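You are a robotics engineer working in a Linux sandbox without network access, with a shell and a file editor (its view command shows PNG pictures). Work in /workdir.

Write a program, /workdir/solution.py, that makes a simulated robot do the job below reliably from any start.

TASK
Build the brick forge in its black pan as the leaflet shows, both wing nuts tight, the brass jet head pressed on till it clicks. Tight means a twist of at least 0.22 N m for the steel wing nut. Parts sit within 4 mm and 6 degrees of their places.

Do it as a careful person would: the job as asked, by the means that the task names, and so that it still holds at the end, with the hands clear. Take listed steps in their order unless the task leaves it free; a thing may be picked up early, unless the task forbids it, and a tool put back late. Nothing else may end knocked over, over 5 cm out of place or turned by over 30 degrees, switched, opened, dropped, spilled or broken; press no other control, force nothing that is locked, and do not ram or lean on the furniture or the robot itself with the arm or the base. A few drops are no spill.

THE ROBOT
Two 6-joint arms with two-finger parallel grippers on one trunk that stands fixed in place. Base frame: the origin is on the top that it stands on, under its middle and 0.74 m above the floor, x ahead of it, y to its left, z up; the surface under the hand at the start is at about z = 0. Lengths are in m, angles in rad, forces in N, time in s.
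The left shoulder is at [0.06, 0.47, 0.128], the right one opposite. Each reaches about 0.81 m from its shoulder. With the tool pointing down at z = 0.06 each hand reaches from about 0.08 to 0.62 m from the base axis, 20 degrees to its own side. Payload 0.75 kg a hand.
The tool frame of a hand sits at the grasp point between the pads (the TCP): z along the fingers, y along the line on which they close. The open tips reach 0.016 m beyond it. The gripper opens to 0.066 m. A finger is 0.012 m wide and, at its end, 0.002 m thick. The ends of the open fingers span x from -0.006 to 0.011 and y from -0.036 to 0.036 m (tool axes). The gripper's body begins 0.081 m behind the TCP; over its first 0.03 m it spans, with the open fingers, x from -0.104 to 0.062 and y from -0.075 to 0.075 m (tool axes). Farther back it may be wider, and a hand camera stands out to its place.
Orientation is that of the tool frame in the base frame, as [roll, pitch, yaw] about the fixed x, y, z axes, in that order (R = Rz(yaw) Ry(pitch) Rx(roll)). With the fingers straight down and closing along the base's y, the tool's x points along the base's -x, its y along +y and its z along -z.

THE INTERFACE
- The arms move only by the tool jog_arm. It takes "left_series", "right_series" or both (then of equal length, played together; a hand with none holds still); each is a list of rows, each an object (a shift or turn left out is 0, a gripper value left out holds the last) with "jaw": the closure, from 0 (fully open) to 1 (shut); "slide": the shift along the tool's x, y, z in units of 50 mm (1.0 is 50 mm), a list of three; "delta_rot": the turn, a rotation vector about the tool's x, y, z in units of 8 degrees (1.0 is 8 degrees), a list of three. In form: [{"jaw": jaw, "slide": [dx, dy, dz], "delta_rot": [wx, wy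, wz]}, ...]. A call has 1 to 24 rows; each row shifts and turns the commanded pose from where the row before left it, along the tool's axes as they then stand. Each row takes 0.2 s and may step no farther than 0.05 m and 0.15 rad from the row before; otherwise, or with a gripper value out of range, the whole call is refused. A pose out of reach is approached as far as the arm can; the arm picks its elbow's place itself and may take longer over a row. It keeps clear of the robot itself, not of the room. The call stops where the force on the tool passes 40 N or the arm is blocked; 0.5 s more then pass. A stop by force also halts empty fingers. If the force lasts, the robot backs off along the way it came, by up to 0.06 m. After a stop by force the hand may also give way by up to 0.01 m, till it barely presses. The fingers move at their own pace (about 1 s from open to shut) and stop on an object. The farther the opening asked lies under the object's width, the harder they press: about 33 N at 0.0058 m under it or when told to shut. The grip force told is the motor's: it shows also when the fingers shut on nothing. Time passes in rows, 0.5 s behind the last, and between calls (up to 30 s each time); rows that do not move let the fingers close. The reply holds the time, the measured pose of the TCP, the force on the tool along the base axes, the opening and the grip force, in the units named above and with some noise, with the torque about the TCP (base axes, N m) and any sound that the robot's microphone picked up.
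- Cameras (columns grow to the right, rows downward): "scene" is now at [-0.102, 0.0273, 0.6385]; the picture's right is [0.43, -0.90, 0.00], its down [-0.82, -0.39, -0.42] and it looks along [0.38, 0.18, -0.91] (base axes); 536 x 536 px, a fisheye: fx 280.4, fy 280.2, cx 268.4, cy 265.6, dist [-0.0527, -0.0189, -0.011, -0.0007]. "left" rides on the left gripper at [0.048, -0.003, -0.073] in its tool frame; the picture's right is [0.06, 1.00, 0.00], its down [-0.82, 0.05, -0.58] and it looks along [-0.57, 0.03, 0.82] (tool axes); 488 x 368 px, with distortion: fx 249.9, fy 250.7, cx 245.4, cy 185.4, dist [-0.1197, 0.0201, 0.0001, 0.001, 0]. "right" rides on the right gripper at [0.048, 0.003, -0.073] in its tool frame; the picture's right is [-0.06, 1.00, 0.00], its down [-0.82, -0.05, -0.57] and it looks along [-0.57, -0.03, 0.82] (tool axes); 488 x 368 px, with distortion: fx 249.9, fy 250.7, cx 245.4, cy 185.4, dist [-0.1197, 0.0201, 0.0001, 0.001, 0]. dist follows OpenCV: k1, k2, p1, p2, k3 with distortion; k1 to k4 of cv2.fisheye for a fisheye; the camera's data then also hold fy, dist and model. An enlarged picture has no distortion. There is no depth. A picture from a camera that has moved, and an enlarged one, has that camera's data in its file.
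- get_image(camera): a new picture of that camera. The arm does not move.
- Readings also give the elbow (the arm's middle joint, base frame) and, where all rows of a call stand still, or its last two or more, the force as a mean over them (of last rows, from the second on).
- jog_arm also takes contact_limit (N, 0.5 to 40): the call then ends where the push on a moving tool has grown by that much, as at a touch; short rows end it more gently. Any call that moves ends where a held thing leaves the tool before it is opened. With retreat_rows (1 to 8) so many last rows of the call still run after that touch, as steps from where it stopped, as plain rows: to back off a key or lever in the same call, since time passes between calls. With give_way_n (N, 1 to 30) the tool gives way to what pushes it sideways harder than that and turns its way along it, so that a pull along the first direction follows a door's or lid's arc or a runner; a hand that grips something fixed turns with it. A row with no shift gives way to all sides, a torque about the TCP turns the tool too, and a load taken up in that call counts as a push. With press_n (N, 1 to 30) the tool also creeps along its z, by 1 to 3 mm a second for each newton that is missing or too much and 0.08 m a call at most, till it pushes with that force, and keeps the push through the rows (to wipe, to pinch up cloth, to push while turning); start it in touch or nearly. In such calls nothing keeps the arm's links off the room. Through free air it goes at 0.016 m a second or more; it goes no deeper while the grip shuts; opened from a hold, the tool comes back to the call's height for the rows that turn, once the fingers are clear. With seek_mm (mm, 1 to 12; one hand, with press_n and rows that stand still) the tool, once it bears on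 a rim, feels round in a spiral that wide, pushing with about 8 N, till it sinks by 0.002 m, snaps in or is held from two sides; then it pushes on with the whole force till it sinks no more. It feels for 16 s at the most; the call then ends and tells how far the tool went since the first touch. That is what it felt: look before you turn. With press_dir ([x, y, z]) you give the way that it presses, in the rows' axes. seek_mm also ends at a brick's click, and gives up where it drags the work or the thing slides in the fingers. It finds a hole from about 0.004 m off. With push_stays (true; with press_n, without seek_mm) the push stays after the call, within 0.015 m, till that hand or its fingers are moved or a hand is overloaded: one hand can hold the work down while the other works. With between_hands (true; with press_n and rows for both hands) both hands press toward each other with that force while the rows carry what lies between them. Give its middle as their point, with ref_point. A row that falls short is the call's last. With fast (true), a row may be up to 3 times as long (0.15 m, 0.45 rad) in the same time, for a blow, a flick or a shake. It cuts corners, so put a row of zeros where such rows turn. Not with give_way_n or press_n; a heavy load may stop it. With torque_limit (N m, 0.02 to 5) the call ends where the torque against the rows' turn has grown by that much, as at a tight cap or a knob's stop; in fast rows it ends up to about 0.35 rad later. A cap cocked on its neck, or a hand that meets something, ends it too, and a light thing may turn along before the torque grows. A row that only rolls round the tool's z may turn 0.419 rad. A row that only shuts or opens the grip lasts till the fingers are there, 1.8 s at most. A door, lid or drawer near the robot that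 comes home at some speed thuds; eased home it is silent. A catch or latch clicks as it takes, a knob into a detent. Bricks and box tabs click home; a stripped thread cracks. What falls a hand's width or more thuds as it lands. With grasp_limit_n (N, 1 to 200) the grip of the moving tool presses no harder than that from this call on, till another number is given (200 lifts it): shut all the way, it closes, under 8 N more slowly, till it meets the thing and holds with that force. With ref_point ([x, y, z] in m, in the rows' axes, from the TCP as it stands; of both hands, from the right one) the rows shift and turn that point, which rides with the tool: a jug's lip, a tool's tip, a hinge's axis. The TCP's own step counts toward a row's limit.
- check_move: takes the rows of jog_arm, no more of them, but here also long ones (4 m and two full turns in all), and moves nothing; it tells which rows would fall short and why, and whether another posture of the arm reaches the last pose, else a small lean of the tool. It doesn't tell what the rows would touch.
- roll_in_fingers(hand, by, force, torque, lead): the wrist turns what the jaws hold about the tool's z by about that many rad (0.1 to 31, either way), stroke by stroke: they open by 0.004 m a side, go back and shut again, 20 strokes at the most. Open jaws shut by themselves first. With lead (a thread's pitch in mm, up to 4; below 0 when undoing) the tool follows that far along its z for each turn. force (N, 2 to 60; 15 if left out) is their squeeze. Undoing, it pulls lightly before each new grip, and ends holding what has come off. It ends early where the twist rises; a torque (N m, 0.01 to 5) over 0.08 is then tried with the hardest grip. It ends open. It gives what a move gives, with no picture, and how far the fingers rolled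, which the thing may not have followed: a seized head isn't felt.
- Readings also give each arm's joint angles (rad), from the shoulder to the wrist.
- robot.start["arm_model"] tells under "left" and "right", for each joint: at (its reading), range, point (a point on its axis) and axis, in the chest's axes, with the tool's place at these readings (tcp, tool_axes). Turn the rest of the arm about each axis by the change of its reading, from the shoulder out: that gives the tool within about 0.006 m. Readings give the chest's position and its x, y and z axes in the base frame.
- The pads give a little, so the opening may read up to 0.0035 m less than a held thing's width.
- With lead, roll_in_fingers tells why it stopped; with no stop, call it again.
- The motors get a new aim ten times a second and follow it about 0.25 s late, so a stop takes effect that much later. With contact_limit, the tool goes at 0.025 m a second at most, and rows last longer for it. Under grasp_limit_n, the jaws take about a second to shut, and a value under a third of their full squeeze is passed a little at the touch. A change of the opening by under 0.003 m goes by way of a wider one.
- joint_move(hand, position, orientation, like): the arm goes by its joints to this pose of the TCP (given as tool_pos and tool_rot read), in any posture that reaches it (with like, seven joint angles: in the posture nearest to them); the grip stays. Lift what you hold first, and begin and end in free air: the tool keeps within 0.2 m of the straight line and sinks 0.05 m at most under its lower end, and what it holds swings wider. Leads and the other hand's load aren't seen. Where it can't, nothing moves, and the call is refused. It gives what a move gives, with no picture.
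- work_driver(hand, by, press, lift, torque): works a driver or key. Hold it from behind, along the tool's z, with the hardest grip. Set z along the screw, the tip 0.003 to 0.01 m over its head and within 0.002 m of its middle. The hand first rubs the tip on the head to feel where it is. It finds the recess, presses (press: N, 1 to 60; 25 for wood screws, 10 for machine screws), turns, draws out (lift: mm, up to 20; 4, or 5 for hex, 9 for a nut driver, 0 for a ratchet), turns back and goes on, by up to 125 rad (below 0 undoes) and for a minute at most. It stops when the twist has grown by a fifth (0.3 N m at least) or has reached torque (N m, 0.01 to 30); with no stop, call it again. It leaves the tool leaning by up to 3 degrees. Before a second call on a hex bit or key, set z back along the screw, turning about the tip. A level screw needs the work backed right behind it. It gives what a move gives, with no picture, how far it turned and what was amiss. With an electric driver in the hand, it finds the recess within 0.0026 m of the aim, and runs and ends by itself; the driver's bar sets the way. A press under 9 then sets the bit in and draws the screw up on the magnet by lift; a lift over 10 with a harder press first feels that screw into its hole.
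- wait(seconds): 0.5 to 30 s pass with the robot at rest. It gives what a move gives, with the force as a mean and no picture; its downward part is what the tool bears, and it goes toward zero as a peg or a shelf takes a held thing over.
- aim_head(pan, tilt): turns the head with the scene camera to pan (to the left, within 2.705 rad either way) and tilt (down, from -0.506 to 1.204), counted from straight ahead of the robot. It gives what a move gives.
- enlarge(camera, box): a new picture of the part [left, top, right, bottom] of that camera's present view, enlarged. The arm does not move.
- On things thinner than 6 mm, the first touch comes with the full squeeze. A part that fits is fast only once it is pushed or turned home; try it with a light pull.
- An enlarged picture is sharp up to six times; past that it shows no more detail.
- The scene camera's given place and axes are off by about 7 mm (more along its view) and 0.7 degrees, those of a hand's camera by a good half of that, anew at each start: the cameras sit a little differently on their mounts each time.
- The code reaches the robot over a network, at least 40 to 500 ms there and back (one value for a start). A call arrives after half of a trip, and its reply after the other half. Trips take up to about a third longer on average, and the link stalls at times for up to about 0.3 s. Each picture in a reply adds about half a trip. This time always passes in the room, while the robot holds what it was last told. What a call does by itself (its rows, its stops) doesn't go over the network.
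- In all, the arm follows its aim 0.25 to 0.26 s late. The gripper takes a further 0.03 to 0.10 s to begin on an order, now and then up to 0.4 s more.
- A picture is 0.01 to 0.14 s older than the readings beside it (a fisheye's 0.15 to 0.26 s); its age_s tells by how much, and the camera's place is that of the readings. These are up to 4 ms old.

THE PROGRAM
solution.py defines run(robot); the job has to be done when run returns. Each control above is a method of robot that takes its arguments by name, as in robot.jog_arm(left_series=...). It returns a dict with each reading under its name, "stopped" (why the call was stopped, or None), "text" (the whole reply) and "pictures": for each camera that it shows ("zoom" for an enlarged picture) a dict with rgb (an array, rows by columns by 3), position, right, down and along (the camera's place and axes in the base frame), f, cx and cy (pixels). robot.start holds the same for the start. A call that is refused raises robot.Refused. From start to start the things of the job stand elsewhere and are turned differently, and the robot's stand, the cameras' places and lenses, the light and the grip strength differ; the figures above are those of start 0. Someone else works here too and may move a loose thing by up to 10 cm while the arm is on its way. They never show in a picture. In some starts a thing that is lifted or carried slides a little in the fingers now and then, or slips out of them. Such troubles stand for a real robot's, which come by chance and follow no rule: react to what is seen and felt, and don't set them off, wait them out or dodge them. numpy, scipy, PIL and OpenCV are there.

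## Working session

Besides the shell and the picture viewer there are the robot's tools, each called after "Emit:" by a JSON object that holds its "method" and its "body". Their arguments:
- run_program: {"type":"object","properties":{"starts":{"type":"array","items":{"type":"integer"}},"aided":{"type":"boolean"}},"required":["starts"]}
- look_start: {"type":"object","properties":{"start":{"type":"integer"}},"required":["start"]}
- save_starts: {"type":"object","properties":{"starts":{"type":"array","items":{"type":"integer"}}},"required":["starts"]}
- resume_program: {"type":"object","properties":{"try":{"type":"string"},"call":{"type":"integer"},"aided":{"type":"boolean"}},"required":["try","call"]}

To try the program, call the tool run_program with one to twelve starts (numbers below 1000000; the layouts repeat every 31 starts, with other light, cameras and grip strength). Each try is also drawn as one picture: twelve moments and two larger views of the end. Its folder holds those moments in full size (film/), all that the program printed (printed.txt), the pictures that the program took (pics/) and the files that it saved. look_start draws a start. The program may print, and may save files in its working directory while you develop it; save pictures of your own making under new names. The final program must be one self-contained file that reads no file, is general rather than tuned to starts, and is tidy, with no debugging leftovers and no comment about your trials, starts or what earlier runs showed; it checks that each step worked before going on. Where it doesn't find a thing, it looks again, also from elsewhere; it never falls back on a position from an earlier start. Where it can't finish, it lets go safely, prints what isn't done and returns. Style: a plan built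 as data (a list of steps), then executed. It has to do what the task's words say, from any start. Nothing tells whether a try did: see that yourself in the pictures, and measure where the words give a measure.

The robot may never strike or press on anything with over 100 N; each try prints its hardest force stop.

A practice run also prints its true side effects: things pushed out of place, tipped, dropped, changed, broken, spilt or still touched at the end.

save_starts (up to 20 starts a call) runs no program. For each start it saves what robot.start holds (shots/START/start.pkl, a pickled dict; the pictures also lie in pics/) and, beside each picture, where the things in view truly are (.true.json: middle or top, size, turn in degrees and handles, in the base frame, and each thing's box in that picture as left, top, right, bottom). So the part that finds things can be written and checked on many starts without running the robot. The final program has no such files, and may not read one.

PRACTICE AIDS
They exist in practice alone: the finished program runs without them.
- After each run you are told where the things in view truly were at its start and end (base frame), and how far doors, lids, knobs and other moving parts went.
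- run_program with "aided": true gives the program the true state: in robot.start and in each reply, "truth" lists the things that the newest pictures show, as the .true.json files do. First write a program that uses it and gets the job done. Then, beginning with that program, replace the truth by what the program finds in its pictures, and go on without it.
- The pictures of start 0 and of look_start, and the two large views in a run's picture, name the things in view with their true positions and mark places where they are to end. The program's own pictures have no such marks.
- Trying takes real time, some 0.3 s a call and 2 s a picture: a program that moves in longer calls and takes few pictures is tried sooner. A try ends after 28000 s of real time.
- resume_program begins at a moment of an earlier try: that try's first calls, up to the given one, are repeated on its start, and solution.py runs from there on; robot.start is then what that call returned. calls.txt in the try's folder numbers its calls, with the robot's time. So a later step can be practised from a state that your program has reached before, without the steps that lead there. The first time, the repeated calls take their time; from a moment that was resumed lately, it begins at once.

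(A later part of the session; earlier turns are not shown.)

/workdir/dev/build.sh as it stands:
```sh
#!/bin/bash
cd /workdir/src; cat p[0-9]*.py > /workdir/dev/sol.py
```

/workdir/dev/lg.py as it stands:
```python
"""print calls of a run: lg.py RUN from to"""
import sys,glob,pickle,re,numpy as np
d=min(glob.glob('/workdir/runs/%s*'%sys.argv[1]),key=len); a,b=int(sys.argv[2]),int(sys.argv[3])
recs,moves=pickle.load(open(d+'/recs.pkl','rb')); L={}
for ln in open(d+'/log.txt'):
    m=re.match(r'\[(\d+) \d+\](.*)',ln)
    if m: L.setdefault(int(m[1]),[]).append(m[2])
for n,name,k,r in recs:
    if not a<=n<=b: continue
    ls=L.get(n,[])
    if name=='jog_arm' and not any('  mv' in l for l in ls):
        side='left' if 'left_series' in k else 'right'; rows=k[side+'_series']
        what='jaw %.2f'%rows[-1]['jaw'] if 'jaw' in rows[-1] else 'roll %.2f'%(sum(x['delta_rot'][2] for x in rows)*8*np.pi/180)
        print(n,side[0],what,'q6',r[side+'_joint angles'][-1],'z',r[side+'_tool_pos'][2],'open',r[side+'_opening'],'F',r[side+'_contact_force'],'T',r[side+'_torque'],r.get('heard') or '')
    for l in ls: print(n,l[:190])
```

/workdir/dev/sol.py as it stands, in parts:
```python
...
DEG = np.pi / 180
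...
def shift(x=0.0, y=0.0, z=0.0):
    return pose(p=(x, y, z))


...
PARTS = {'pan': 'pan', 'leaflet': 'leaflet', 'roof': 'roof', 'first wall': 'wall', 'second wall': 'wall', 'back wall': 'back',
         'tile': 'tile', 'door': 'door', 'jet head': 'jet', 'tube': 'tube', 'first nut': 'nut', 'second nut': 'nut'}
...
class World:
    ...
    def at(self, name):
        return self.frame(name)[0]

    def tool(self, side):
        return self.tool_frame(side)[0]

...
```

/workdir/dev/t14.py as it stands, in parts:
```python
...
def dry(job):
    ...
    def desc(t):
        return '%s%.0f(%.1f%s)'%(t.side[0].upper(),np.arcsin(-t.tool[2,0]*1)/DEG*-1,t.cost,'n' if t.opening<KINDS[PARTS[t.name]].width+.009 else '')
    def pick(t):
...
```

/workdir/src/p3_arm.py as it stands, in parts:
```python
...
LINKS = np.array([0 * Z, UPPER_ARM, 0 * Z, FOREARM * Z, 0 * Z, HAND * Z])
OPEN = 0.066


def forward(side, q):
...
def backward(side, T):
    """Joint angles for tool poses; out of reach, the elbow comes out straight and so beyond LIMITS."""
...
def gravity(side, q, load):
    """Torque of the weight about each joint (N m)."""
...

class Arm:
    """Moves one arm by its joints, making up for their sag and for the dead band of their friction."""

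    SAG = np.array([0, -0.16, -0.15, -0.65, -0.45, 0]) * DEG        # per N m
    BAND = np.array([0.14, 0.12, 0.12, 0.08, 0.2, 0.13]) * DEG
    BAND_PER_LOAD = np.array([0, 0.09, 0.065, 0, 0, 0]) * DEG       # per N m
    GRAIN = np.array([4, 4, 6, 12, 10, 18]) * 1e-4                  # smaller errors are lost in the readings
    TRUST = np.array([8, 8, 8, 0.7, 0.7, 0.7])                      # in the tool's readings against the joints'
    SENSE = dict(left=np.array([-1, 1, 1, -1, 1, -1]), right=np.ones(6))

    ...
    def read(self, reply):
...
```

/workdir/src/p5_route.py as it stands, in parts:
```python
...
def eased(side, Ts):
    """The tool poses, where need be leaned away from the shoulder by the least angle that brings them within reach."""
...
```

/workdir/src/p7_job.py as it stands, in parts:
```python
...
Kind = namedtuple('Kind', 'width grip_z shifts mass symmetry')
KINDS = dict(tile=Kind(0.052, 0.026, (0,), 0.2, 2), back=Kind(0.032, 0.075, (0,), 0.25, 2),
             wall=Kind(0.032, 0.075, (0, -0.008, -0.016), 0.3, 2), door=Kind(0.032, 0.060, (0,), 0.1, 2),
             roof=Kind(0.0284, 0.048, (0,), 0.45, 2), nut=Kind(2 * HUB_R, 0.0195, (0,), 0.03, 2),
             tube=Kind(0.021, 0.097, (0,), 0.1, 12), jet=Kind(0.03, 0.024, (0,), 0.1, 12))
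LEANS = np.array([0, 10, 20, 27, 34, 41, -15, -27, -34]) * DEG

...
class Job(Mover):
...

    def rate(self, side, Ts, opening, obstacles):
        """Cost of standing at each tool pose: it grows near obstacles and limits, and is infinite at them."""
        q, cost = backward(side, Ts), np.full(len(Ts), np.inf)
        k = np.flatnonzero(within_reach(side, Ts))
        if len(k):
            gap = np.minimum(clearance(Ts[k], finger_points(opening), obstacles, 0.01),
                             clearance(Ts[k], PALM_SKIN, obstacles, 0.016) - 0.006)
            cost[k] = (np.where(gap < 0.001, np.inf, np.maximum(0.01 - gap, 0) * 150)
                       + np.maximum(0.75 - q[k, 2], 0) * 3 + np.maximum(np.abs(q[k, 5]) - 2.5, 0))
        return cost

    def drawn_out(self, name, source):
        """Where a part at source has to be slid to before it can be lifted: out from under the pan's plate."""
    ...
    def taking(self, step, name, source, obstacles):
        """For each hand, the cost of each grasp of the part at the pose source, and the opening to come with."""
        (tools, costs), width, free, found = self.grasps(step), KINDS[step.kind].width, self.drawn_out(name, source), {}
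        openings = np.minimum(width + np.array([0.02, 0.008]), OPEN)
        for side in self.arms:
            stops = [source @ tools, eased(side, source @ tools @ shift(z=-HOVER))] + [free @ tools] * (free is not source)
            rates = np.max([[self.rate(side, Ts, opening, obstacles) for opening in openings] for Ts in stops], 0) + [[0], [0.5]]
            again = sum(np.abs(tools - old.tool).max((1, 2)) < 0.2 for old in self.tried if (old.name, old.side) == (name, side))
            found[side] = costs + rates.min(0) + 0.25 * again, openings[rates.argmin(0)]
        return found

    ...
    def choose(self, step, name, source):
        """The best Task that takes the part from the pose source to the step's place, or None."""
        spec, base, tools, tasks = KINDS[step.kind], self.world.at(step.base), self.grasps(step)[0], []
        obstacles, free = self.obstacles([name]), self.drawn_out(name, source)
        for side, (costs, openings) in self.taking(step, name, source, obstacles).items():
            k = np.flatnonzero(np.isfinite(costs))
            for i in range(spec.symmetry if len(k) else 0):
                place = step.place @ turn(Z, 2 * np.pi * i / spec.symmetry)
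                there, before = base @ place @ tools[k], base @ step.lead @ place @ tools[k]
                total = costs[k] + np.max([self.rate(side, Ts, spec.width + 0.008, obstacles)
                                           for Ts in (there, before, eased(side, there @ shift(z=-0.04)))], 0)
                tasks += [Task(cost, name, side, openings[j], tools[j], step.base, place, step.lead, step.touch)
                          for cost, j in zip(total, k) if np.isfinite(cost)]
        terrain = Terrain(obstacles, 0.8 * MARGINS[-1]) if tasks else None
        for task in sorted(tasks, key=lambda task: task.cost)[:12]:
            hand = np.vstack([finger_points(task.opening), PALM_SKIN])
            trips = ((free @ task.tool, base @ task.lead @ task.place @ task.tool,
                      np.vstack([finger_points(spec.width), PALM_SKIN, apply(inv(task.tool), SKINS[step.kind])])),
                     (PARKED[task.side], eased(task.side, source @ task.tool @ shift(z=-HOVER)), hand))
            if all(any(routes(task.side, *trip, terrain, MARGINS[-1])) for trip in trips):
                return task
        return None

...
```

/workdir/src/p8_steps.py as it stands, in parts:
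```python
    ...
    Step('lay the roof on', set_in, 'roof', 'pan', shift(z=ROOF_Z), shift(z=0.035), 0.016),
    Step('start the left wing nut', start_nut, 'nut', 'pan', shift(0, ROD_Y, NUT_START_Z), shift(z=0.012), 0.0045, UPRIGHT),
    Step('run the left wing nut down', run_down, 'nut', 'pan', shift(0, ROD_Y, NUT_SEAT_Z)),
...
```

View /tmp/a.png

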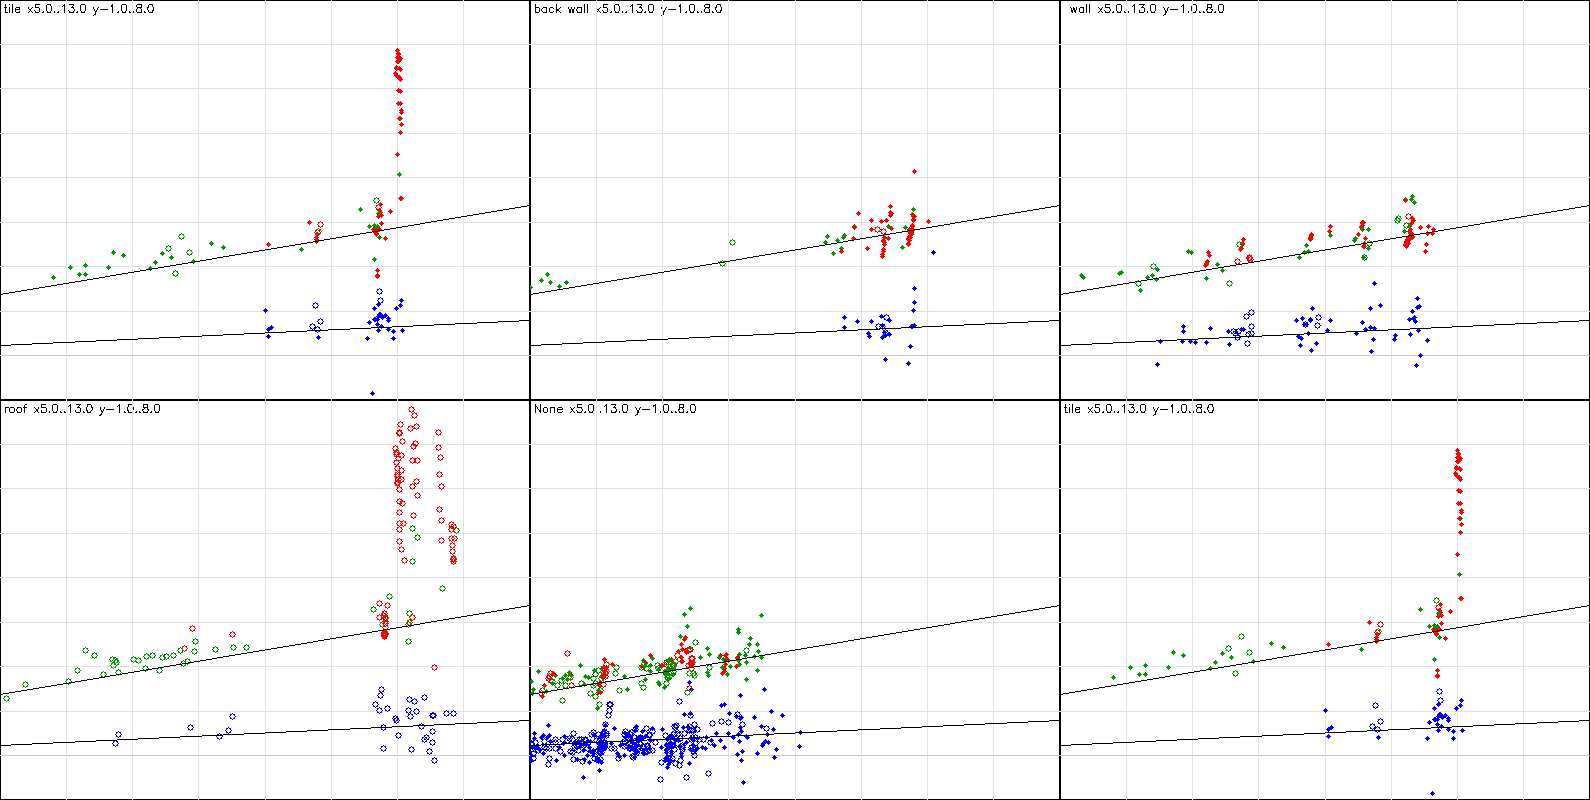

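```bash
cd /workdir && cp -r src /tmp/src_026 && python3 - <<'E'
import re
def sub(f,a,b,n=1):
    s=open(f).read(); assert s.count(a)>=1,(f,a); assert n!=1 or s.count(a)==1,(f,a,s.count(a)); open(f,'w').write(s.replace(a,b))
p3,p5,p7,p8='src/p3_arm.py','src/p5_route.py','src/p7_job.py','src/p8_steps.py'
sub(p3,"OPEN = 0.066\n","OPEN = 0.066\nSTRENGTH = 10.8     # N m of weight that a shoulder can still raise; more it can only hold or let down\n")
sub(p7,'''KINDS = dict(tile=Kind(0.052, 0.026, (0,), 0.2, 2), back=Kind(0.032, 0.075, (0,), 0.25, 2),
             wall=Kind(0.032, 0.075, (0, -0.008, -0.016), 0.3, 2), door=Kind(0.032, 0.060, (0,), 0.1, 2),
             roof=Kind(0.0284, 0.048, (0,), 0.45, 2),''','''KINDS = dict(tile=Kind(0.052, 0.026, (0,), 0.39, 2), back=Kind(0.032, 0.075, (0,), 0.3, 2),
             wall=Kind(0.032, 0.075, (0, -0.008, -0.016), 0.35, 2), door=Kind(0.032, 0.060, (0,), 0.25, 2),
             roof=Kind(0.0284, 0.049, (0,), 0.6, 2),''')
sub(p7,"LEANS = np.array([0, 10, 20, 27, 34, 41, -15, -27, -34]) * DEG","LEANS = np.array([0, 10, 20, 27, 34, 41, 48, -15, -27, -34]) * DEG")
sub(p7,'''    def rate(self, side, Ts, opening, obstacles):
        """Cost of standing at each tool pose: it grows near obstacles and limits, and is infinite at them."""''','''    def rate(self, side, Ts, opening, obstacles, load=0.0):
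        """Cost of standing at each tool pose: it grows near obstacles and limits, and is infinite at them."""''')
sub(p7,'''            cost[k] = (np.where(gap < 0.001, np.inf, np.maximum(0.01 - gap, 0) * 150)
''','''            cost[k] = (np.where(gap < 0.001, np.inf, np.maximum(0.01 - gap, 0) * 150) + strain(side, q[k], load)
''')
sub(p7,'''            rates = np.max([[self.rate(side, Ts, opening, obstacles) for opening in openings] for Ts in stops], 0) + [[0], [0.5]]
''','''            rates = np.max([[self.rate(side, Ts, opening, obstacles) for opening in openings] for Ts in stops], 0) + [[0], [0.5]]
            rates += strain(side, backward(side, free @ tools), KINDS[step.kind].mass)
''')
sub(p7,'''                there, before = base @ place @ tools[k], base @ step.lead @ place @ tools[k]
                total = costs[k] + np.max([self.rate(side, Ts, spec.width + 0.008, obstacles)
                                           for Ts in (there, before, eased(side, there @ shift(z=-0.04)))], 0)
''','''                there, before = base @ place @ tools[k], eased(side, base @ step.lead @ place @ tools[k])
                total = costs[k] + strain(side, backward(side, there), spec.mass) + np.max(
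                    [self.rate(side, Ts, spec.width + 0.008, obstacles) for Ts in (there, before, eased(side, there @ shift(z=-0.04)))], 0)
''')
sub(p7,'''    def rate(self, side, Ts, opening, obstacles, load=0.0):''','''    def rate(self, side, Ts, opening, obstacles):''')
sub(p7," + strain(side, q[k], load)\n","\n")
sub(p7,"base @ task.lead @ task.place @ task.tool,","eased(task.side, base @ task.lead @ task.place @ task.tool),")
sub(p3,'''class Arm:
''','''def strain(side, q, load):
    """Cost of holding a load at the joint angles q: it rises steeply near the shoulder's strength."""
    spare = STRENGTH - gravity(side, q, load)[..., 1]
    return 0.6 * np.maximum(1 - spare, 0) + 5 * np.maximum(0.2 - spare, 0)


class Arm:
''')
sub(p8,"NUT_START_Z), shift(z=0.012), 0.0045","NUT_START_Z), shift(z=0.02), 0.0045",2)
E
bash dev/build.sh; cd dev; export OMP_NUM_THREADS=1 OPENBLAS_NUM_THREADS=1
python3 - <<'E'
s=open('t14.py').read()
s=s.replace("""        return '%s%.0f(%.1f%s)'%(t.side[0].upper(),np.arcsin(-t.tool[2,0]*1)/DEG*-1,t.cost,'n' if t.opening<KINDS[PARTS[t.name]].width+.009 else '')""",
"""        gs=[gravity(t.side,backward(t.side,T@t.tool),KINDS[PARTS[t.name]].mass)[1] for T in (job.drawn_out(t.name,w.at(t.name)),w.at(t.base)@t.place)]
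        return '%s%.0f(%.1f%s%s)'%(t.side[0].upper(),-np.arcsin(t.tool[2,0])/DEG,t.cost,'n' if t.opening<KINDS[PARTS[t.name]].width+.009 else '',' g%.1f/%.1f'%tuple(gs) if max(gs)>10.3 else '')""")
open('t14.py','w').write(s)
E
(timeout 560 python3 t14.py 0 1 3 4 5 6 7 8 9 > /tmp/d1.txt 2>&1 &) ; timeout 560 python3 t14.py 10 11 12 13 14 15 16 17 18 19 2 > /tmp/d2.txt 2>&1; sleep 5; cat /tmp/d1.txt /tmp/d2.txt
```

```text
0 15s  | tile L20(1.4) | back L34(0.8) | wall L41(1.1 g3.1/10.5) | wall L20(0.6) | roof R41(0.8) | nut L0(0.1) | nut L0(0.4)[second nut]>[ 0.17 -0.  ]>R0(0.1) | tube R34(0.6) | jet R27(1.2) | door L0(1.0)
1 43s  | tile R41(1.7) | back L0(0.7)[back wall]>[0.17 0.12]>R20(0.4) | wall L0(0.9)[first wall]>[0.2  0.09]>R20(0.6) | wall L20(0.6) | roof R20(0.4) | nut L0(0.8) | nut R0(0.6n) | tube R20(0.3) | jet R20(0.5) | door L34(2.1) out[-8.  2.][door]>[0.2  0.12]>L0(1.0)
3 8s  | tile L0(1.0) out[0. 8.] | back L10(0.2) | wall L20(0.6) | wall L20(0.6) | roof R48(1.1) out[ -7. -27.] | nut L0(0.1) | nut R0(1.3) | tube R34(0.6) | jet R34(0.8) | door R0(1.0)
4 13s  | tile R20(1.4) | back L34(0.8) | wall L41(1.1 g8.1/10.4) | wall L20(0.6) | roof R48(0.8) out[-6. -6.] | nut L0(0.1) | nut L0(0.5)[second nut]>[ 0.17 -0.09]>R0(0.1) | tube R34(0.6) | jet R27(0.7) | door R0(1.0)
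5 40s  | tile L48(3.0 g3.2/10.7) | back L34(1.3)[back wall]>[0.2  0.09]>R20(0.4) | wall L0(0.9)[first wall]>[0.2  0.09]>R20(0.6) | wall L27(0.6) | roof R20(0.4) | nut L0(0.9) | nut R0(0.1) | tube R20(0.3) | jet R20(0.5) | door L0(1.0)
6 8s  | tile L20(1.4) | back L34(0.8) | wall L41(1.1 g7.1/10.4) | wall L10(0.6) | roof R48(0.8) | nut L0(0.1) | nut R0(0.1) | tube R34(0.6) | jet R27(0.7) | door R0(1.0)
7 13s  | tile L20(1.4) | back L34(0.8) | wall R20(0.6) | wall L20(0.6) | roof R41(0.8) | nut L0(0.1) | nut L0(0.7)[second nut]>[0.17 0.09]>R0(0.4) | tube R34(0.6) | jet R27(0.7) | door L0(1.0)
8 17s  | tile L20(1.4) | back L41(1.9n g10.5/9.9) | wall L41(1.1 g6.0/10.4) | wall L48(1.3 g10.6/8.5) | roof R48(0.8) | nut L0(0.1) | nut L48(1.2)[first nut]>[ 0.17 -0.09]>R0(0.1) | tube R34(0.6) | jet R27(0.7) | door R0(1.0)
9 15s  | tile L20(1.4) | back L34(0.8) | wall L41(1.1 g3.6/10.4) | wall L20(0.6) | roof R48(0.8) out[  0. -72.] | nut L0(0.1) | nut L27(2.7n)[second nut]>[ 0.14 -0.12]>R0(0.1) | tube R34(0.6) | jet L27(0.7) | door R0(1.0)
10 14s  | tile L20(1.4) | back L34(0.8) | wall R27(0.7) | wall L20(0.6) | roof R41(0.8) out[ 17. -62.] | nut L0(0.1) | nut L48(2.6n)[first nut]>[ 0.17 -0.09]>R0(0.1) | tube R34(0.7) | jet R27(0.7) | door R0(1.0)
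11 26s  | tile R20(1.4) | back L41(1.8 g10.7/9.9) | wall L41(1.1 g4.8/10.4) | wall L20(0.6) | roof R48(0.8) | nut L0(0.1) | nut R0(0.1) | tube R34(0.6) | jet R-34(2.4) | door R0(1.0)
12 19s  | tile L48(2.8) out[ 6. 10.] | back L34(0.8) | wall L41(1.1 g2.8/10.4) | wall L20(0.6) | roof R48(0.8) out[-11. -11.] | nut L0(0.1) | nut L0(0.4)[second nut]>[ 0.2  -0.03]>R0(0.1) | tube R34(0.6) | jet R27(0.7) | door R0(1.0)
13 20s  | tile L0(1.0) | back L20(0.4) | wall L20(0.6) | wall L20(0.6) | roof R48(2.4 g6.3/10.8) | nut L0(0.1) | nut L0(1.4)[second nut]>[0.17 0.09]>R0(1.1) | tube L20(0.3) | jet L20(0.5) | door R0(1.0)
14 57s  | tile R0(1.0) | back L0(0.7)[back wall]>[ 0.17 -0.06]>R20(0.4) | wall L0(1.0)[first wall]>[ 0.17 -0.06]>R20(0.6) | wall L20(0.6) | roof R20(0.4) | nut L0(0.8) | nut L10(0.6)[second nut]>[ 0.2  -0.09]>R0(0.1) | tube R20(0.3) | jet R48(2.1) out[ -6. -10.] | door R0(1.0)
15 12s  | tile L20(1.4) | back L34(0.8) | wall L41(1.1 g9.5/10.4) | wall L20(0.6) | roof R48(0.8) out[-19. -70.] | nut L0(0.1) | nut L10(0.7)[first nut]>[ 0.2  -0.09]>R0(0.1) | tube R34(0.6) | jet R27(0.7) | door R0(1.0)
16 31s  | tile L20(1.4) | back L34(0.8) | wall R20(0.6) | wall L20(0.6) | roof R48(0.8) | nut L0(0.1) | nut L20(0.7)[second nut]>[ 0.2  -0.09]>R0(0.1) | tube R34(0.6) | jet R0(1.0)[jet head]>[ 0.17 -0.09]>R27(0.7) | door R0(1.0)
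17 18s  | tile L0(1.4 g10.4/9.8) | back L41(1.1 g10.5/9.3) | wall L20(0.6) | wall L20(0.6) | roof R48(2.5 g7.9/10.8) | nut L0(0.1) | nut L0(1.4)[second nut]>[0.17 0.09]>R0(1.1) | tube R41(0.7) | jet L20(0.5) | door R0(1.0)
18 7s  | tile L20(1.4) | back L41(0.9) | wall L34(1.1 g7.0/10.5) | wall L20(0.6) | roof R41(0.8) | nut L0(0.1) | nut R0(0.1) | tube R34(0.6) | jet R27(0.7) | door R0(1.0)
19 20s  | tile L20(2.1) | back L27(0.9 g2.3/10.4) | wall L41(1.1 g2.4/10.4) | wall L20(0.6) | roof R34(0.9) | nut L0(0.1) | nut L0(0.7)[second nut]>[0.17 0.09]>R0(0.4) | tube R34(0.6) | jet R27(0.7) | door R0(1.0)
2 16s  | tile L0(2.9) out[-20.  20.][tile]>[0.17 0.06]>R20(1.4) | back L34(0.8) | wall L41(1.1 g5.6/10.4) | wall L20(0.6) | roof R27(0.9 g7.1/10.6) | nut L0(0.1) | nut L10(0.5)[second nut]>[ 0.2  -0.09]>R0(0.1) | tube R34(0.6) | jet R27(0.7) | door R0(1.0)
```

```bash
cd /workdir/dev && export OMP_NUM_THREADS=1 OPENBLAS_NUM_THREADS=1; grep -E "STEP|OFFSET" /workdir/runs/026_start15/log.txt | cut -c1-170 | sed -n 15,28p; python3 lg.py 026_start15 500 636 | grep -v "mv \|look" | cut -c1-130
```

```text
[352 542] OFFSET second nut [-0.0, 0.1, -6.6] [-0.1, 0.5, -110.7] {'second nut': np.float64(33.35040895521575)}
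[352 542] STEP start the right wing nut
[422 651] OFFSET first nut [0.8, 0.1, 0.8] [0.2, -0.1, 62.6] {'second nut': np.float64(33.35040895521575), 'first nut': 5.2}
[422 651] STEP run the right wing nut down
[468 739] OFFSET first nut [0.1, -0.1, -6.6] [0.1, 0.4, -112.2] {'second nut': np.float64(33.35040895521575), 'first nut': np.float64(33.394376749937074)}
[468 739] STEP tighten the right wing nut
[517 810] OFFSET first nut [-0.2, 0.1, 1.2] [0.3, -1.1, 88.8] {'second nut': np.float64(33.35040895521575), 'first nut': np.float64(39.696113396246005)}
[517 810] STEP tighten the left wing nut
[609 917] OFFSET second nut [-0.0, -0.1, 1.2] [-0.1, 0.2, 98.9] {'second nut': np.float64(37.708821991700646), 'first nut': np.float64(39.696113396246005)}
[609 917] STEP tighten the right wing nut again
[637 957] OFFSET first nut [-0.2, 0.1, 1.2] [0.3, -1.0, 88.9] {'second nut': np.float64(37.708821991700646), 'first nut': np.float64(39.69648086036369)}
[637 957] STEP put the burner tube in
[679 1015] OFFSET tube [0.4, 0.8, 0.1] [-0.3, 0.1, -0.0] {'second nut': np.float64(37.708821991700646), 'first nut': np.float64(39.69648086036369)}
[679 1015] STEP press the jet head on
500 r roll 0.03 q6 -0.457 z 0.1599 open 0.0176 F [-4.9, -7.4, -0.4] T [0.08, -0.14, 0.4] 
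501 r roll 0.03 q6 -0.422 z 0.1599 open 0.0176 F [-5.4, -8.1, 0.1] T [0.07, -0.17, 0.42] 
502 r roll 0.03 q6 -0.389 z 0.1598 open 0.0176 F [-1.6, -0.8, 6.0] T [-0.13, 0.17, 0.42] 
503 r roll 0.03 q6 -0.356 z 0.1598 open 0.0176 F [-0.1, -0.3, 4.6] T [-0.01, 0.11, 0.43] 
504 r roll 0.03 q6 -0.33 z 0.1598 open 0.0176 F [-5.0, -6.1, 0.0] T [0.09, 0.0, 0.46] 
505 r roll 0.03 q6 -0.295 z 0.1596 open 0.0176 F [-3.3, -5.6, -0.4] T [0.09, -0.09, 0.5] 
506 r roll 0.03 q6 -0.26 z 0.1596 open 0.0176 F [-4.5, -5.6, 0.7] T [-0.07, -0.17, 0.5] 
507 r roll 0.03 q6 -0.232 z 0.1596 open 0.0176 F [-4.9, -6.6, -0.6] T [0.17, -0.03, 0.53] 
508 r roll 0.03 q6 -0.195 z 0.1596 open 0.0176 F [-2.9, -4.0, 0.0] T [0.23, 0.13, 0.6] 
509 r roll 0.03 q6 -0.166 z 0.1596 open 0.0176 F [-1.4, -1.7, 1.4] T [-0.24, -0.05, 0.57] 
510 r roll 0.03 q6 -0.131 z 0.1595 open 0.0178 F [0.9, 0.2, 7.2] T [-0.09, 0.29, 0.6] 
511 r roll 0.03 q6 -0.099 z 0.1595 open 0.0178 F [1.4, 0.4, 7.3] T [-0.06, 0.31, 0.68] 
512 r roll -0.15 q6 -0.155 z 0.1596 open 0.0174 F [-3.0, -2.5, 2.1] T [0.0, 0.01, -0.11] 
513 r jaw 0.00 q6 -0.173 z 0.1597 open 0.066 F [-3.7, -3.0, -2.6] T [0.04, -0.14, 0.01] 
517  CHECKPOINT 11
517  OFFSET first nut [-0.2, 0.1, 1.2] [0.3, -1.1, 88.8] {'second nut': np.float64(33.35040895521575), 'first nut': np.float64(39.
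517  STEP tighten the left wing nut
521 l jaw 0.00 q6 0.016 z 0.3208 open 0.0662 F [1.2, 0.5, 1.6] T [0.01, 0.13, -0.02] 
526 l roll 0.01 q6 0.665 z 0.1593 open 0.0662 F [-1.0, -0.5, -0.9] T [-0.14, -0.06, 0.02] 
527 l jaw 1.00 q6 0.665 z 0.1594 open 0.0178 F [1.1, -1.6, -0.3] T [0.14, 0.02, 0.0] 
528 l roll 3.14 q6 -0.047 z 0.1596 open 0.0178 F [0.4, -0.5, 1.7] T [-0.02, 0.17, -0.08] 
528  STOPPED stopped in row 6 (left hand): the torque grew by the amount asked; the commanded pose is now the measured one
529 l roll 0.10 q6 -0.113 z 0.1596 open 0.0178 F [0.8, -2.3, 3.9] T [0.13, 0.05, 0.18] 
530 l roll 0.10 q6 -0.216 z 0.1595 open 0.0178 F [-2.4, 2.2, -0.4] T [-0.03, -0.26, 0.12] 
531 l roll 0.10 q6 -0.312 z 0.1595 open 0.0178 F [2.1, -1.6, 3.3] T [0.13, 0.07, 0.13] 
532 l roll 0.10 q6 -0.412 z 0.1595 open 0.0178 F [1.1, -0.2, 1.0] T [0.08, -0.07, 0.14] 
533 l roll 0.10 q6 -0.511 z 0.1594 open 0.0178 F [1.3, -2.2, 3.7] T [0.12, 0.07, 0.18] 
534 l roll 0.10 q6 -0.618 z 0.1594 open 0.0178 F [4.1, -4.5, 8.2] T [0.11, 0.13, 0.14] 
535 l roll 0.10 q6 -0.719 z 0.1594 open 0.0175 F [-1.1, 0.0, 0.6] T [0.07, 0.05, 0.12] 
536 l roll 0.10 q6 -0.817 z 0.1594 open 0.0175 F [-1.0, 0.7, 0.0] T [0.06, -0.17, 0.16] 
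537 l roll 0.10 q6 -0.915 z 0.1591 open 0.0175 F [-3.8, 3.8, -1.0] T [-0.05, -0.23, 0.2] 
538 l roll 0.10 q6 -1.014 z 0.1591 open 0.0175 F [-1.8, 1.2, 1.9] T [0.0, -0.06, 0.16] 
539 l roll 0.10 q6 -1.11 z 0.1591 open 0.0175 F [-2.8, 0.9, 1.2] T [-0.08, -0.12, 0.18] 
540 l roll 0.10 q6 -1.211 z 0.159 open 0.0175 F [-1.8, 1.8, 0.9] T [-0.11, -0.1, 0.18] 
541 l roll 0.10 q6 -1.311 z 0.159 open 0.0175 F [-2.4, 2.3, 1.0] T [-0.11, -0.14, 0.2] 
542 l roll 0.10 q6 -1.41 z 0.159 open 0.0175 F [-2.2, 1.5, -0.2] T [-0.15, -0.14, 0.24] 
543 l roll 0.10 q6 -1.511 z 0.159 open 0.0175 F [-3.3, 3.2, 0.1] T [-0.16, -0.14, 0.22] 
544 l roll 0.10 q6 -1.609 z 0.159 open 0.0175 F [-3.6, 2.6, -0.3] T [-0.19, -0.15, 0.25] 
545 l roll 0.10 q6 -1.709 z 0.1592 open 0.0175 F [-2.6, 2.1, 1.0] T [-0.18, -0.12, 0.22] 
546 l roll 0.10 q6 -1.805 z 0.1591 open 0.0175 F [-1.9, 1.4, 2.7] T [-0.1, -0.11, 0.23] 
547 l roll 0.10 q6 -1.908 z 0.1591 open 0.0175 F [-3.5, 2.4, 0.0] T [-0.19, -0.11, 0.2] 
548 l roll 0.10 q6 -2.004 z 0.1591 open 0.0175 F [-2.2, 0.7, 2.6] T [0.01, 0.06, 0.26] 
549 l roll 0.10 q6 -2.103 z 0.1591 open 0.0175 F [-2.6, 2.7, 0.7] T [-0.09, -0.06, 0.3] 
550 l roll 0.10 q6 -2.203 z 0.1591 open 0.0175 F [-2.0, 1.7, 0.8] T [-0.04, -0.01, 0.31] 
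551 l roll 0.10 q6 -2.302 z 0.1591 open 0.0176 F [-3.2, 1.1, 0.2] T [-0.05, 0.01, 0.29] 
552 l roll 0.10 q6 -2.4 z 0.159 open 0.0176 F [-4.0, 4.3, 0.2] T [-0.06, -0.09, 0.27] 
553 l roll 0.10 q6 -2.498 z 0.1591 open 0.0176 F [-4.1, 5.0, 0.5] T [-0.1, 0.0, 0.28] 
554 l roll -0.15 q6 -2.409 z 0.1591 open 0.0174 F [-1.1, 0.9, 0.6] T [0.04, 0.1, -0.16] 
555 l jaw 0.00 q6 -2.384 z 0.1592 open 0.0659 F [-2.0, 1.1, -0.3] T [-0.07, 0.08, -0.01] 
557 l roll -3.38 q6 0.993 z 0.1593 open 0.0659 F [-2.0, 1.8, -1.1] T [-0.12, -0.12, -0.01] 
560 l jaw 1.00 q6 1.007 z 0.1589 open 0.0179 F [2.9, -4.4, 0.0] T [0.19, 0.08, 0.0] 
561 l roll 3.14 q6 0.96 z 0.159 open 0.0178 F [-0.1, -0.4, -1.2] T [-0.07, 0.06, -0.17] 
561  STOPPED stopped in row 2 (left hand): the torque grew by the amount asked; the commanded pose is now the measured one
562 l roll 0.10 q6 0.904 z 0.1589 open 0.0177 F [2.6, -4.9, 5.5] T [0.09, 0.13, 0.11] 
563 l roll 0.10 q6 0.813 z 0.1589 open 0.0172 F [-3.5, 2.6, 0.8] T [-0.2, -0.04, 0.22] 
564 l roll 0.10 q6 0.719 z 0.1589 open 0.0172 F [-1.3, 0.6, 1.5] T [-0.02, -0.03, 0.24] 
565 l roll 0.10 q6 0.623 z 0.1587 open 0.0172 F [0.8, -1.5, 3.9] T [0.02, -0.02, 0.28] 
566 l roll 0.10 q6 0.524 z 0.1587 open 0.0172 F [0.7, -1.3, 4.1] T [0.03, 0.02, 0.27] 
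567 l roll 0.10 q6 0.426 z 0.1587 open 0.0172 F [-0.5, -1.2, 2.1] T [-0.05, -0.05, 0.31] 
568 l roll 0.10 q6 0.328 z 0.1587 open 0.0175 F [-0.9, -0.4, 2.3] T [-0.03, -0.03, 0.32] 
569 l roll 0.10 q6 0.225 z 0.1587 open 0.0176 F [-0.7, 1.1, 4.6] T [-0.14, -0.02, 0.33] 
570 l roll 0.10 q6 0.129 z 0.1586 open 0.0176 F [1.5, -0.8, 5.4] T [0.0, -0.07, 0.36] 
571 l roll 0.03 q6 0.087 z 0.1586 open 0.018 F [-5.4, 5.7, 0.2] T [-0.15, -0.04, 0.27] 
572 l roll 0.10 q6 -0.005 z 0.1588 open 0.0181 F [-4.9, 4.7, 0.2] T [-0.07, -0.16, 0.37] 
573 l roll 0.03 q6 -0.037 z 0.1588 open 0.0181 F [-6.6, 8.0, 0.3] T [-0.07, -0.13, 0.37] 
574 l roll 0.03 q6 -0.072 z 0.1588 open 0.0181 F [-6.5, 7.3, -0.1] T [-0.08, -0.17, 0.36] 
575 l roll 0.03 q6 -0.108 z 0.1588 open 0.0181 F [-6.0, 5.1, 0.0] T [-0.09, -0.22, 0.38] 
576 l roll 0.03 q6 -0.145 z 0.1588 open 0.0181 F [-5.0, 6.4, 0.7] T [-0.09, -0.16, 0.37] 
577 l roll 0.03 q6 -0.183 z 0.1588 open 0.0181 F [-1.8, 0.9, 1.8] T [0.27, -0.12, 0.4] 
578 l roll 0.03 q6 -0.213 z 0.1588 open 0.0181 F [-0.9, 0.6, 3.6] T [0.19, -0.04, 0.37] 
579 l roll 0.03 q6 -0.25 z 0.1588 open 0.0181 F [-3.7, 4.4, -0.2] T [-0.04, -0.15, 0.37] 
580 l roll 0.03 q6 -0.29 z 0.1588 open 0.0181 F [-0.3, -1.2, 4.4] T [0.33, -0.06, 0.4] 
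581 l roll 0.03 q6 -0.314 z 0.1586 open 0.0181 F [-6.4, 6.9, 0.2] T [-0.06, -0.19, 0.38] 
582 l roll 0.03 q6 -0.351 z 0.1586 open 0.0181 F [-4.7, 5.1, 0.6] T [0.16, -0.12, 0.4] 
583 l roll 0.03 q6 -0.384 z 0.1586 open 0.0181 F [-5.4, 4.0, 0.6] T [0.01, -0.19, 0.39] 
584 l roll 0.03 q6 -0.421 z 0.1586 open 0.0181 F [-0.3, 0.2, 4.2] T [0.24, 0.07, 0.41] 
585 l roll 0.03 q6 -0.452 z 0.1586 open 0.0181 F [-6.1, 5.6, 0.4] T [-0.04, -0.22, 0.4] 
586 l roll 0.03 q6 -0.49 z 0.1586 open 0.0181 F [-6.6, 6.5, -0.6] T [-0.06, -0.23, 0.43] 
587 l roll 0.03 q6 -0.525 z 0.1586 open 0.0181 F [-6.1, 6.6, 0.4] T [-0.09, -0.2, 0.42] 
588 l roll 0.03 q6 -0.557 z 0.1585 open 0.0181 F [-1.2, 0.4, 1.8] T [0.2, -0.15, 0.48] 
589 l roll 0.03 q6 -0.597 z 0.1586 open 0.0181 F [-7.7, 7.5, 0.5] T [-0.12, -0.3, 0.44] 
590 l roll 0.03 q6 -0.627 z 0.1587 open 0.0181 F [0.8, -0.6, 1.7] T [0.24, -0.13, 0.45] 
591 l roll 0.03 q6 -0.66 z 0.1588 open 0.0181 F [-5.8, 4.7, -0.7] T [-0.11, -0.23, 0.47] 
592 l roll 0.03 q6 -0.693 z 0.1587 open 0.0181 F [-0.3, 0.5, 0.5] T [0.09, 0.02, 0.46] 
593 l roll 0.03 q6 -0.728 z 0.1587 open 0.0181 F [-0.1, 0.2, 1.7] T [0.14, 0.05, 0.46] 
594 l roll 0.03 q6 -0.766 z 0.1587 open 0.0181 F [-3.7, 2.3, -0.4] T [0.08, 0.04, 0.48] 
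595 l roll 0.03 q6 -0.798 z 0.1587 open 0.0181 F [-3.4, 3.2, -0.4] T [0.07, -0.04, 0.46] 
596 l roll 0.03 q6 -0.831 z 0.1587 open 0.0181 F [-3.3, 3.7, 0.0] T [0.08, -0.16, 0.5] 
597 l roll 0.03 q6 -0.867 z 0.1587 open 0.0181 F [-3.5, 2.1, -0.1] T [-0.02, -0.15, 0.52] 
598 l roll 0.03 q6 -0.899 z 0.1586 open 0.0181 F [-1.8, 1.1, 0.1] T [0.02, -0.17, 0.48] 
599 l roll 0.03 q6 -0.937 z 0.1586 open 0.0181 F [-2.6, 2.7, -0.2] T [0.0, -0.17, 0.52] 
600 l roll 0.03 q6 -0.969 z 0.1586 open 0.0181 F [-0.6, 0.3, -0.3] T [0.01, -0.15, 0.52] 
601 l roll 0.03 q6 -1.005 z 0.1586 open 0.0181 F [-3.5, 3.2, -0.2] T [-0.02, -0.2, 0.49] 
602 l roll 0.03 q6 -1.04 z 0.1586 open 0.0181 F [-0.9, 1.0, 0.3] T [0.03, -0.14, 0.5] 
603 l roll 0.03 q6 -1.058 z 0.1586 open 0.0181 F [-1.8, 0.1, 0.8] T [0.11, -0.08, 0.65] 
604 l roll -0.15 q6 -0.998 z 0.1586 open 0.0173 F [-2.6, 4.0, 0.9] T [-0.07, -0.08, -0.11] 
605 l jaw 0.00 q6 -0.988 z 0.1584 open 0.066 F [2.6, -2.2, 1.7] T [0.13, 0.03, -0.01] 
609  CHECKPOINT 12
609  OFFSET second nut [-0.0, -0.1, 1.2] [-0.1, 0.2, 98.9] {'second nut': np.float64(37.708821991700646), 'first nut': np.float64(
609  STEP tighten the right wing nut again
614 r jaw 0.00 q6 0.052 z 0.3221 open 0.066 F [0.6, 0.0, 1.9] T [0.06, 0.0, 0.01] 
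619 r roll 0.01 q6 -0.625 z 0.158 open 0.066 F [2.4, 4.0, 0.9] T [-0.06, -0.04, -0.03] 
624 r jaw 1.00 q6 -0.62 z 0.1607 open 0.0178 F [-3.4, -3.8, -0.2] T [0.06, -0.23, 0.04] 
625 r roll 3.14 q6 -0.571 z 0.1607 open 0.0178 F [-1.3, 0.7, -0.6] T [0.02, -0.02, -0.25] 
625  STOPPED stopped in row 2 (right hand): the torque grew by the amount asked; the commanded pose is now the measured one
626 r roll 0.10 q6 -0.517 z 0.1607 open 0.0177 F [1.2, 2.4, 2.8] T [-0.15, 0.05, 0.13] 
627 r roll 0.10 q6 -0.417 z 0.1607 open 0.0177 F [0.8, 0.8, 2.4] T [-0.05, 0.04, 0.12] 
628 r roll 0.10 q6 -0.332 z 0.1607 open 0.0172 F [-0.7, -1.0, 0.7] T [0.05, 0.0, 0.3] 
629 r roll 0.10 q6 -0.234 z 0.1609 open 0.0172 F [-4.3, -3.2, -0.5] T [0.08, 0.0, 0.31] 
630 r roll 0.10 q6 -0.134 z 0.1609 open 0.0176 F [-3.1, -5.2, 0.7] T [-0.05, -0.13, 0.34] 
631 r roll 0.10 q6 -0.096 z 0.1609 open 0.0178 F [-1.7, -3.4, 4.2] T [0.03, 0.27, 0.87] 
632 r roll -0.15 q6 -0.127 z 0.1609 open 0.0177 F [-2.7, -1.7, 3.8] T [-0.12, 0.08, -0.19] 
633 r jaw 0.00 q6 -0.147 z 0.161 open 0.066 F [0.0, -0.6, 0.5] T [-0.1, 0.02, -0.06] 
```

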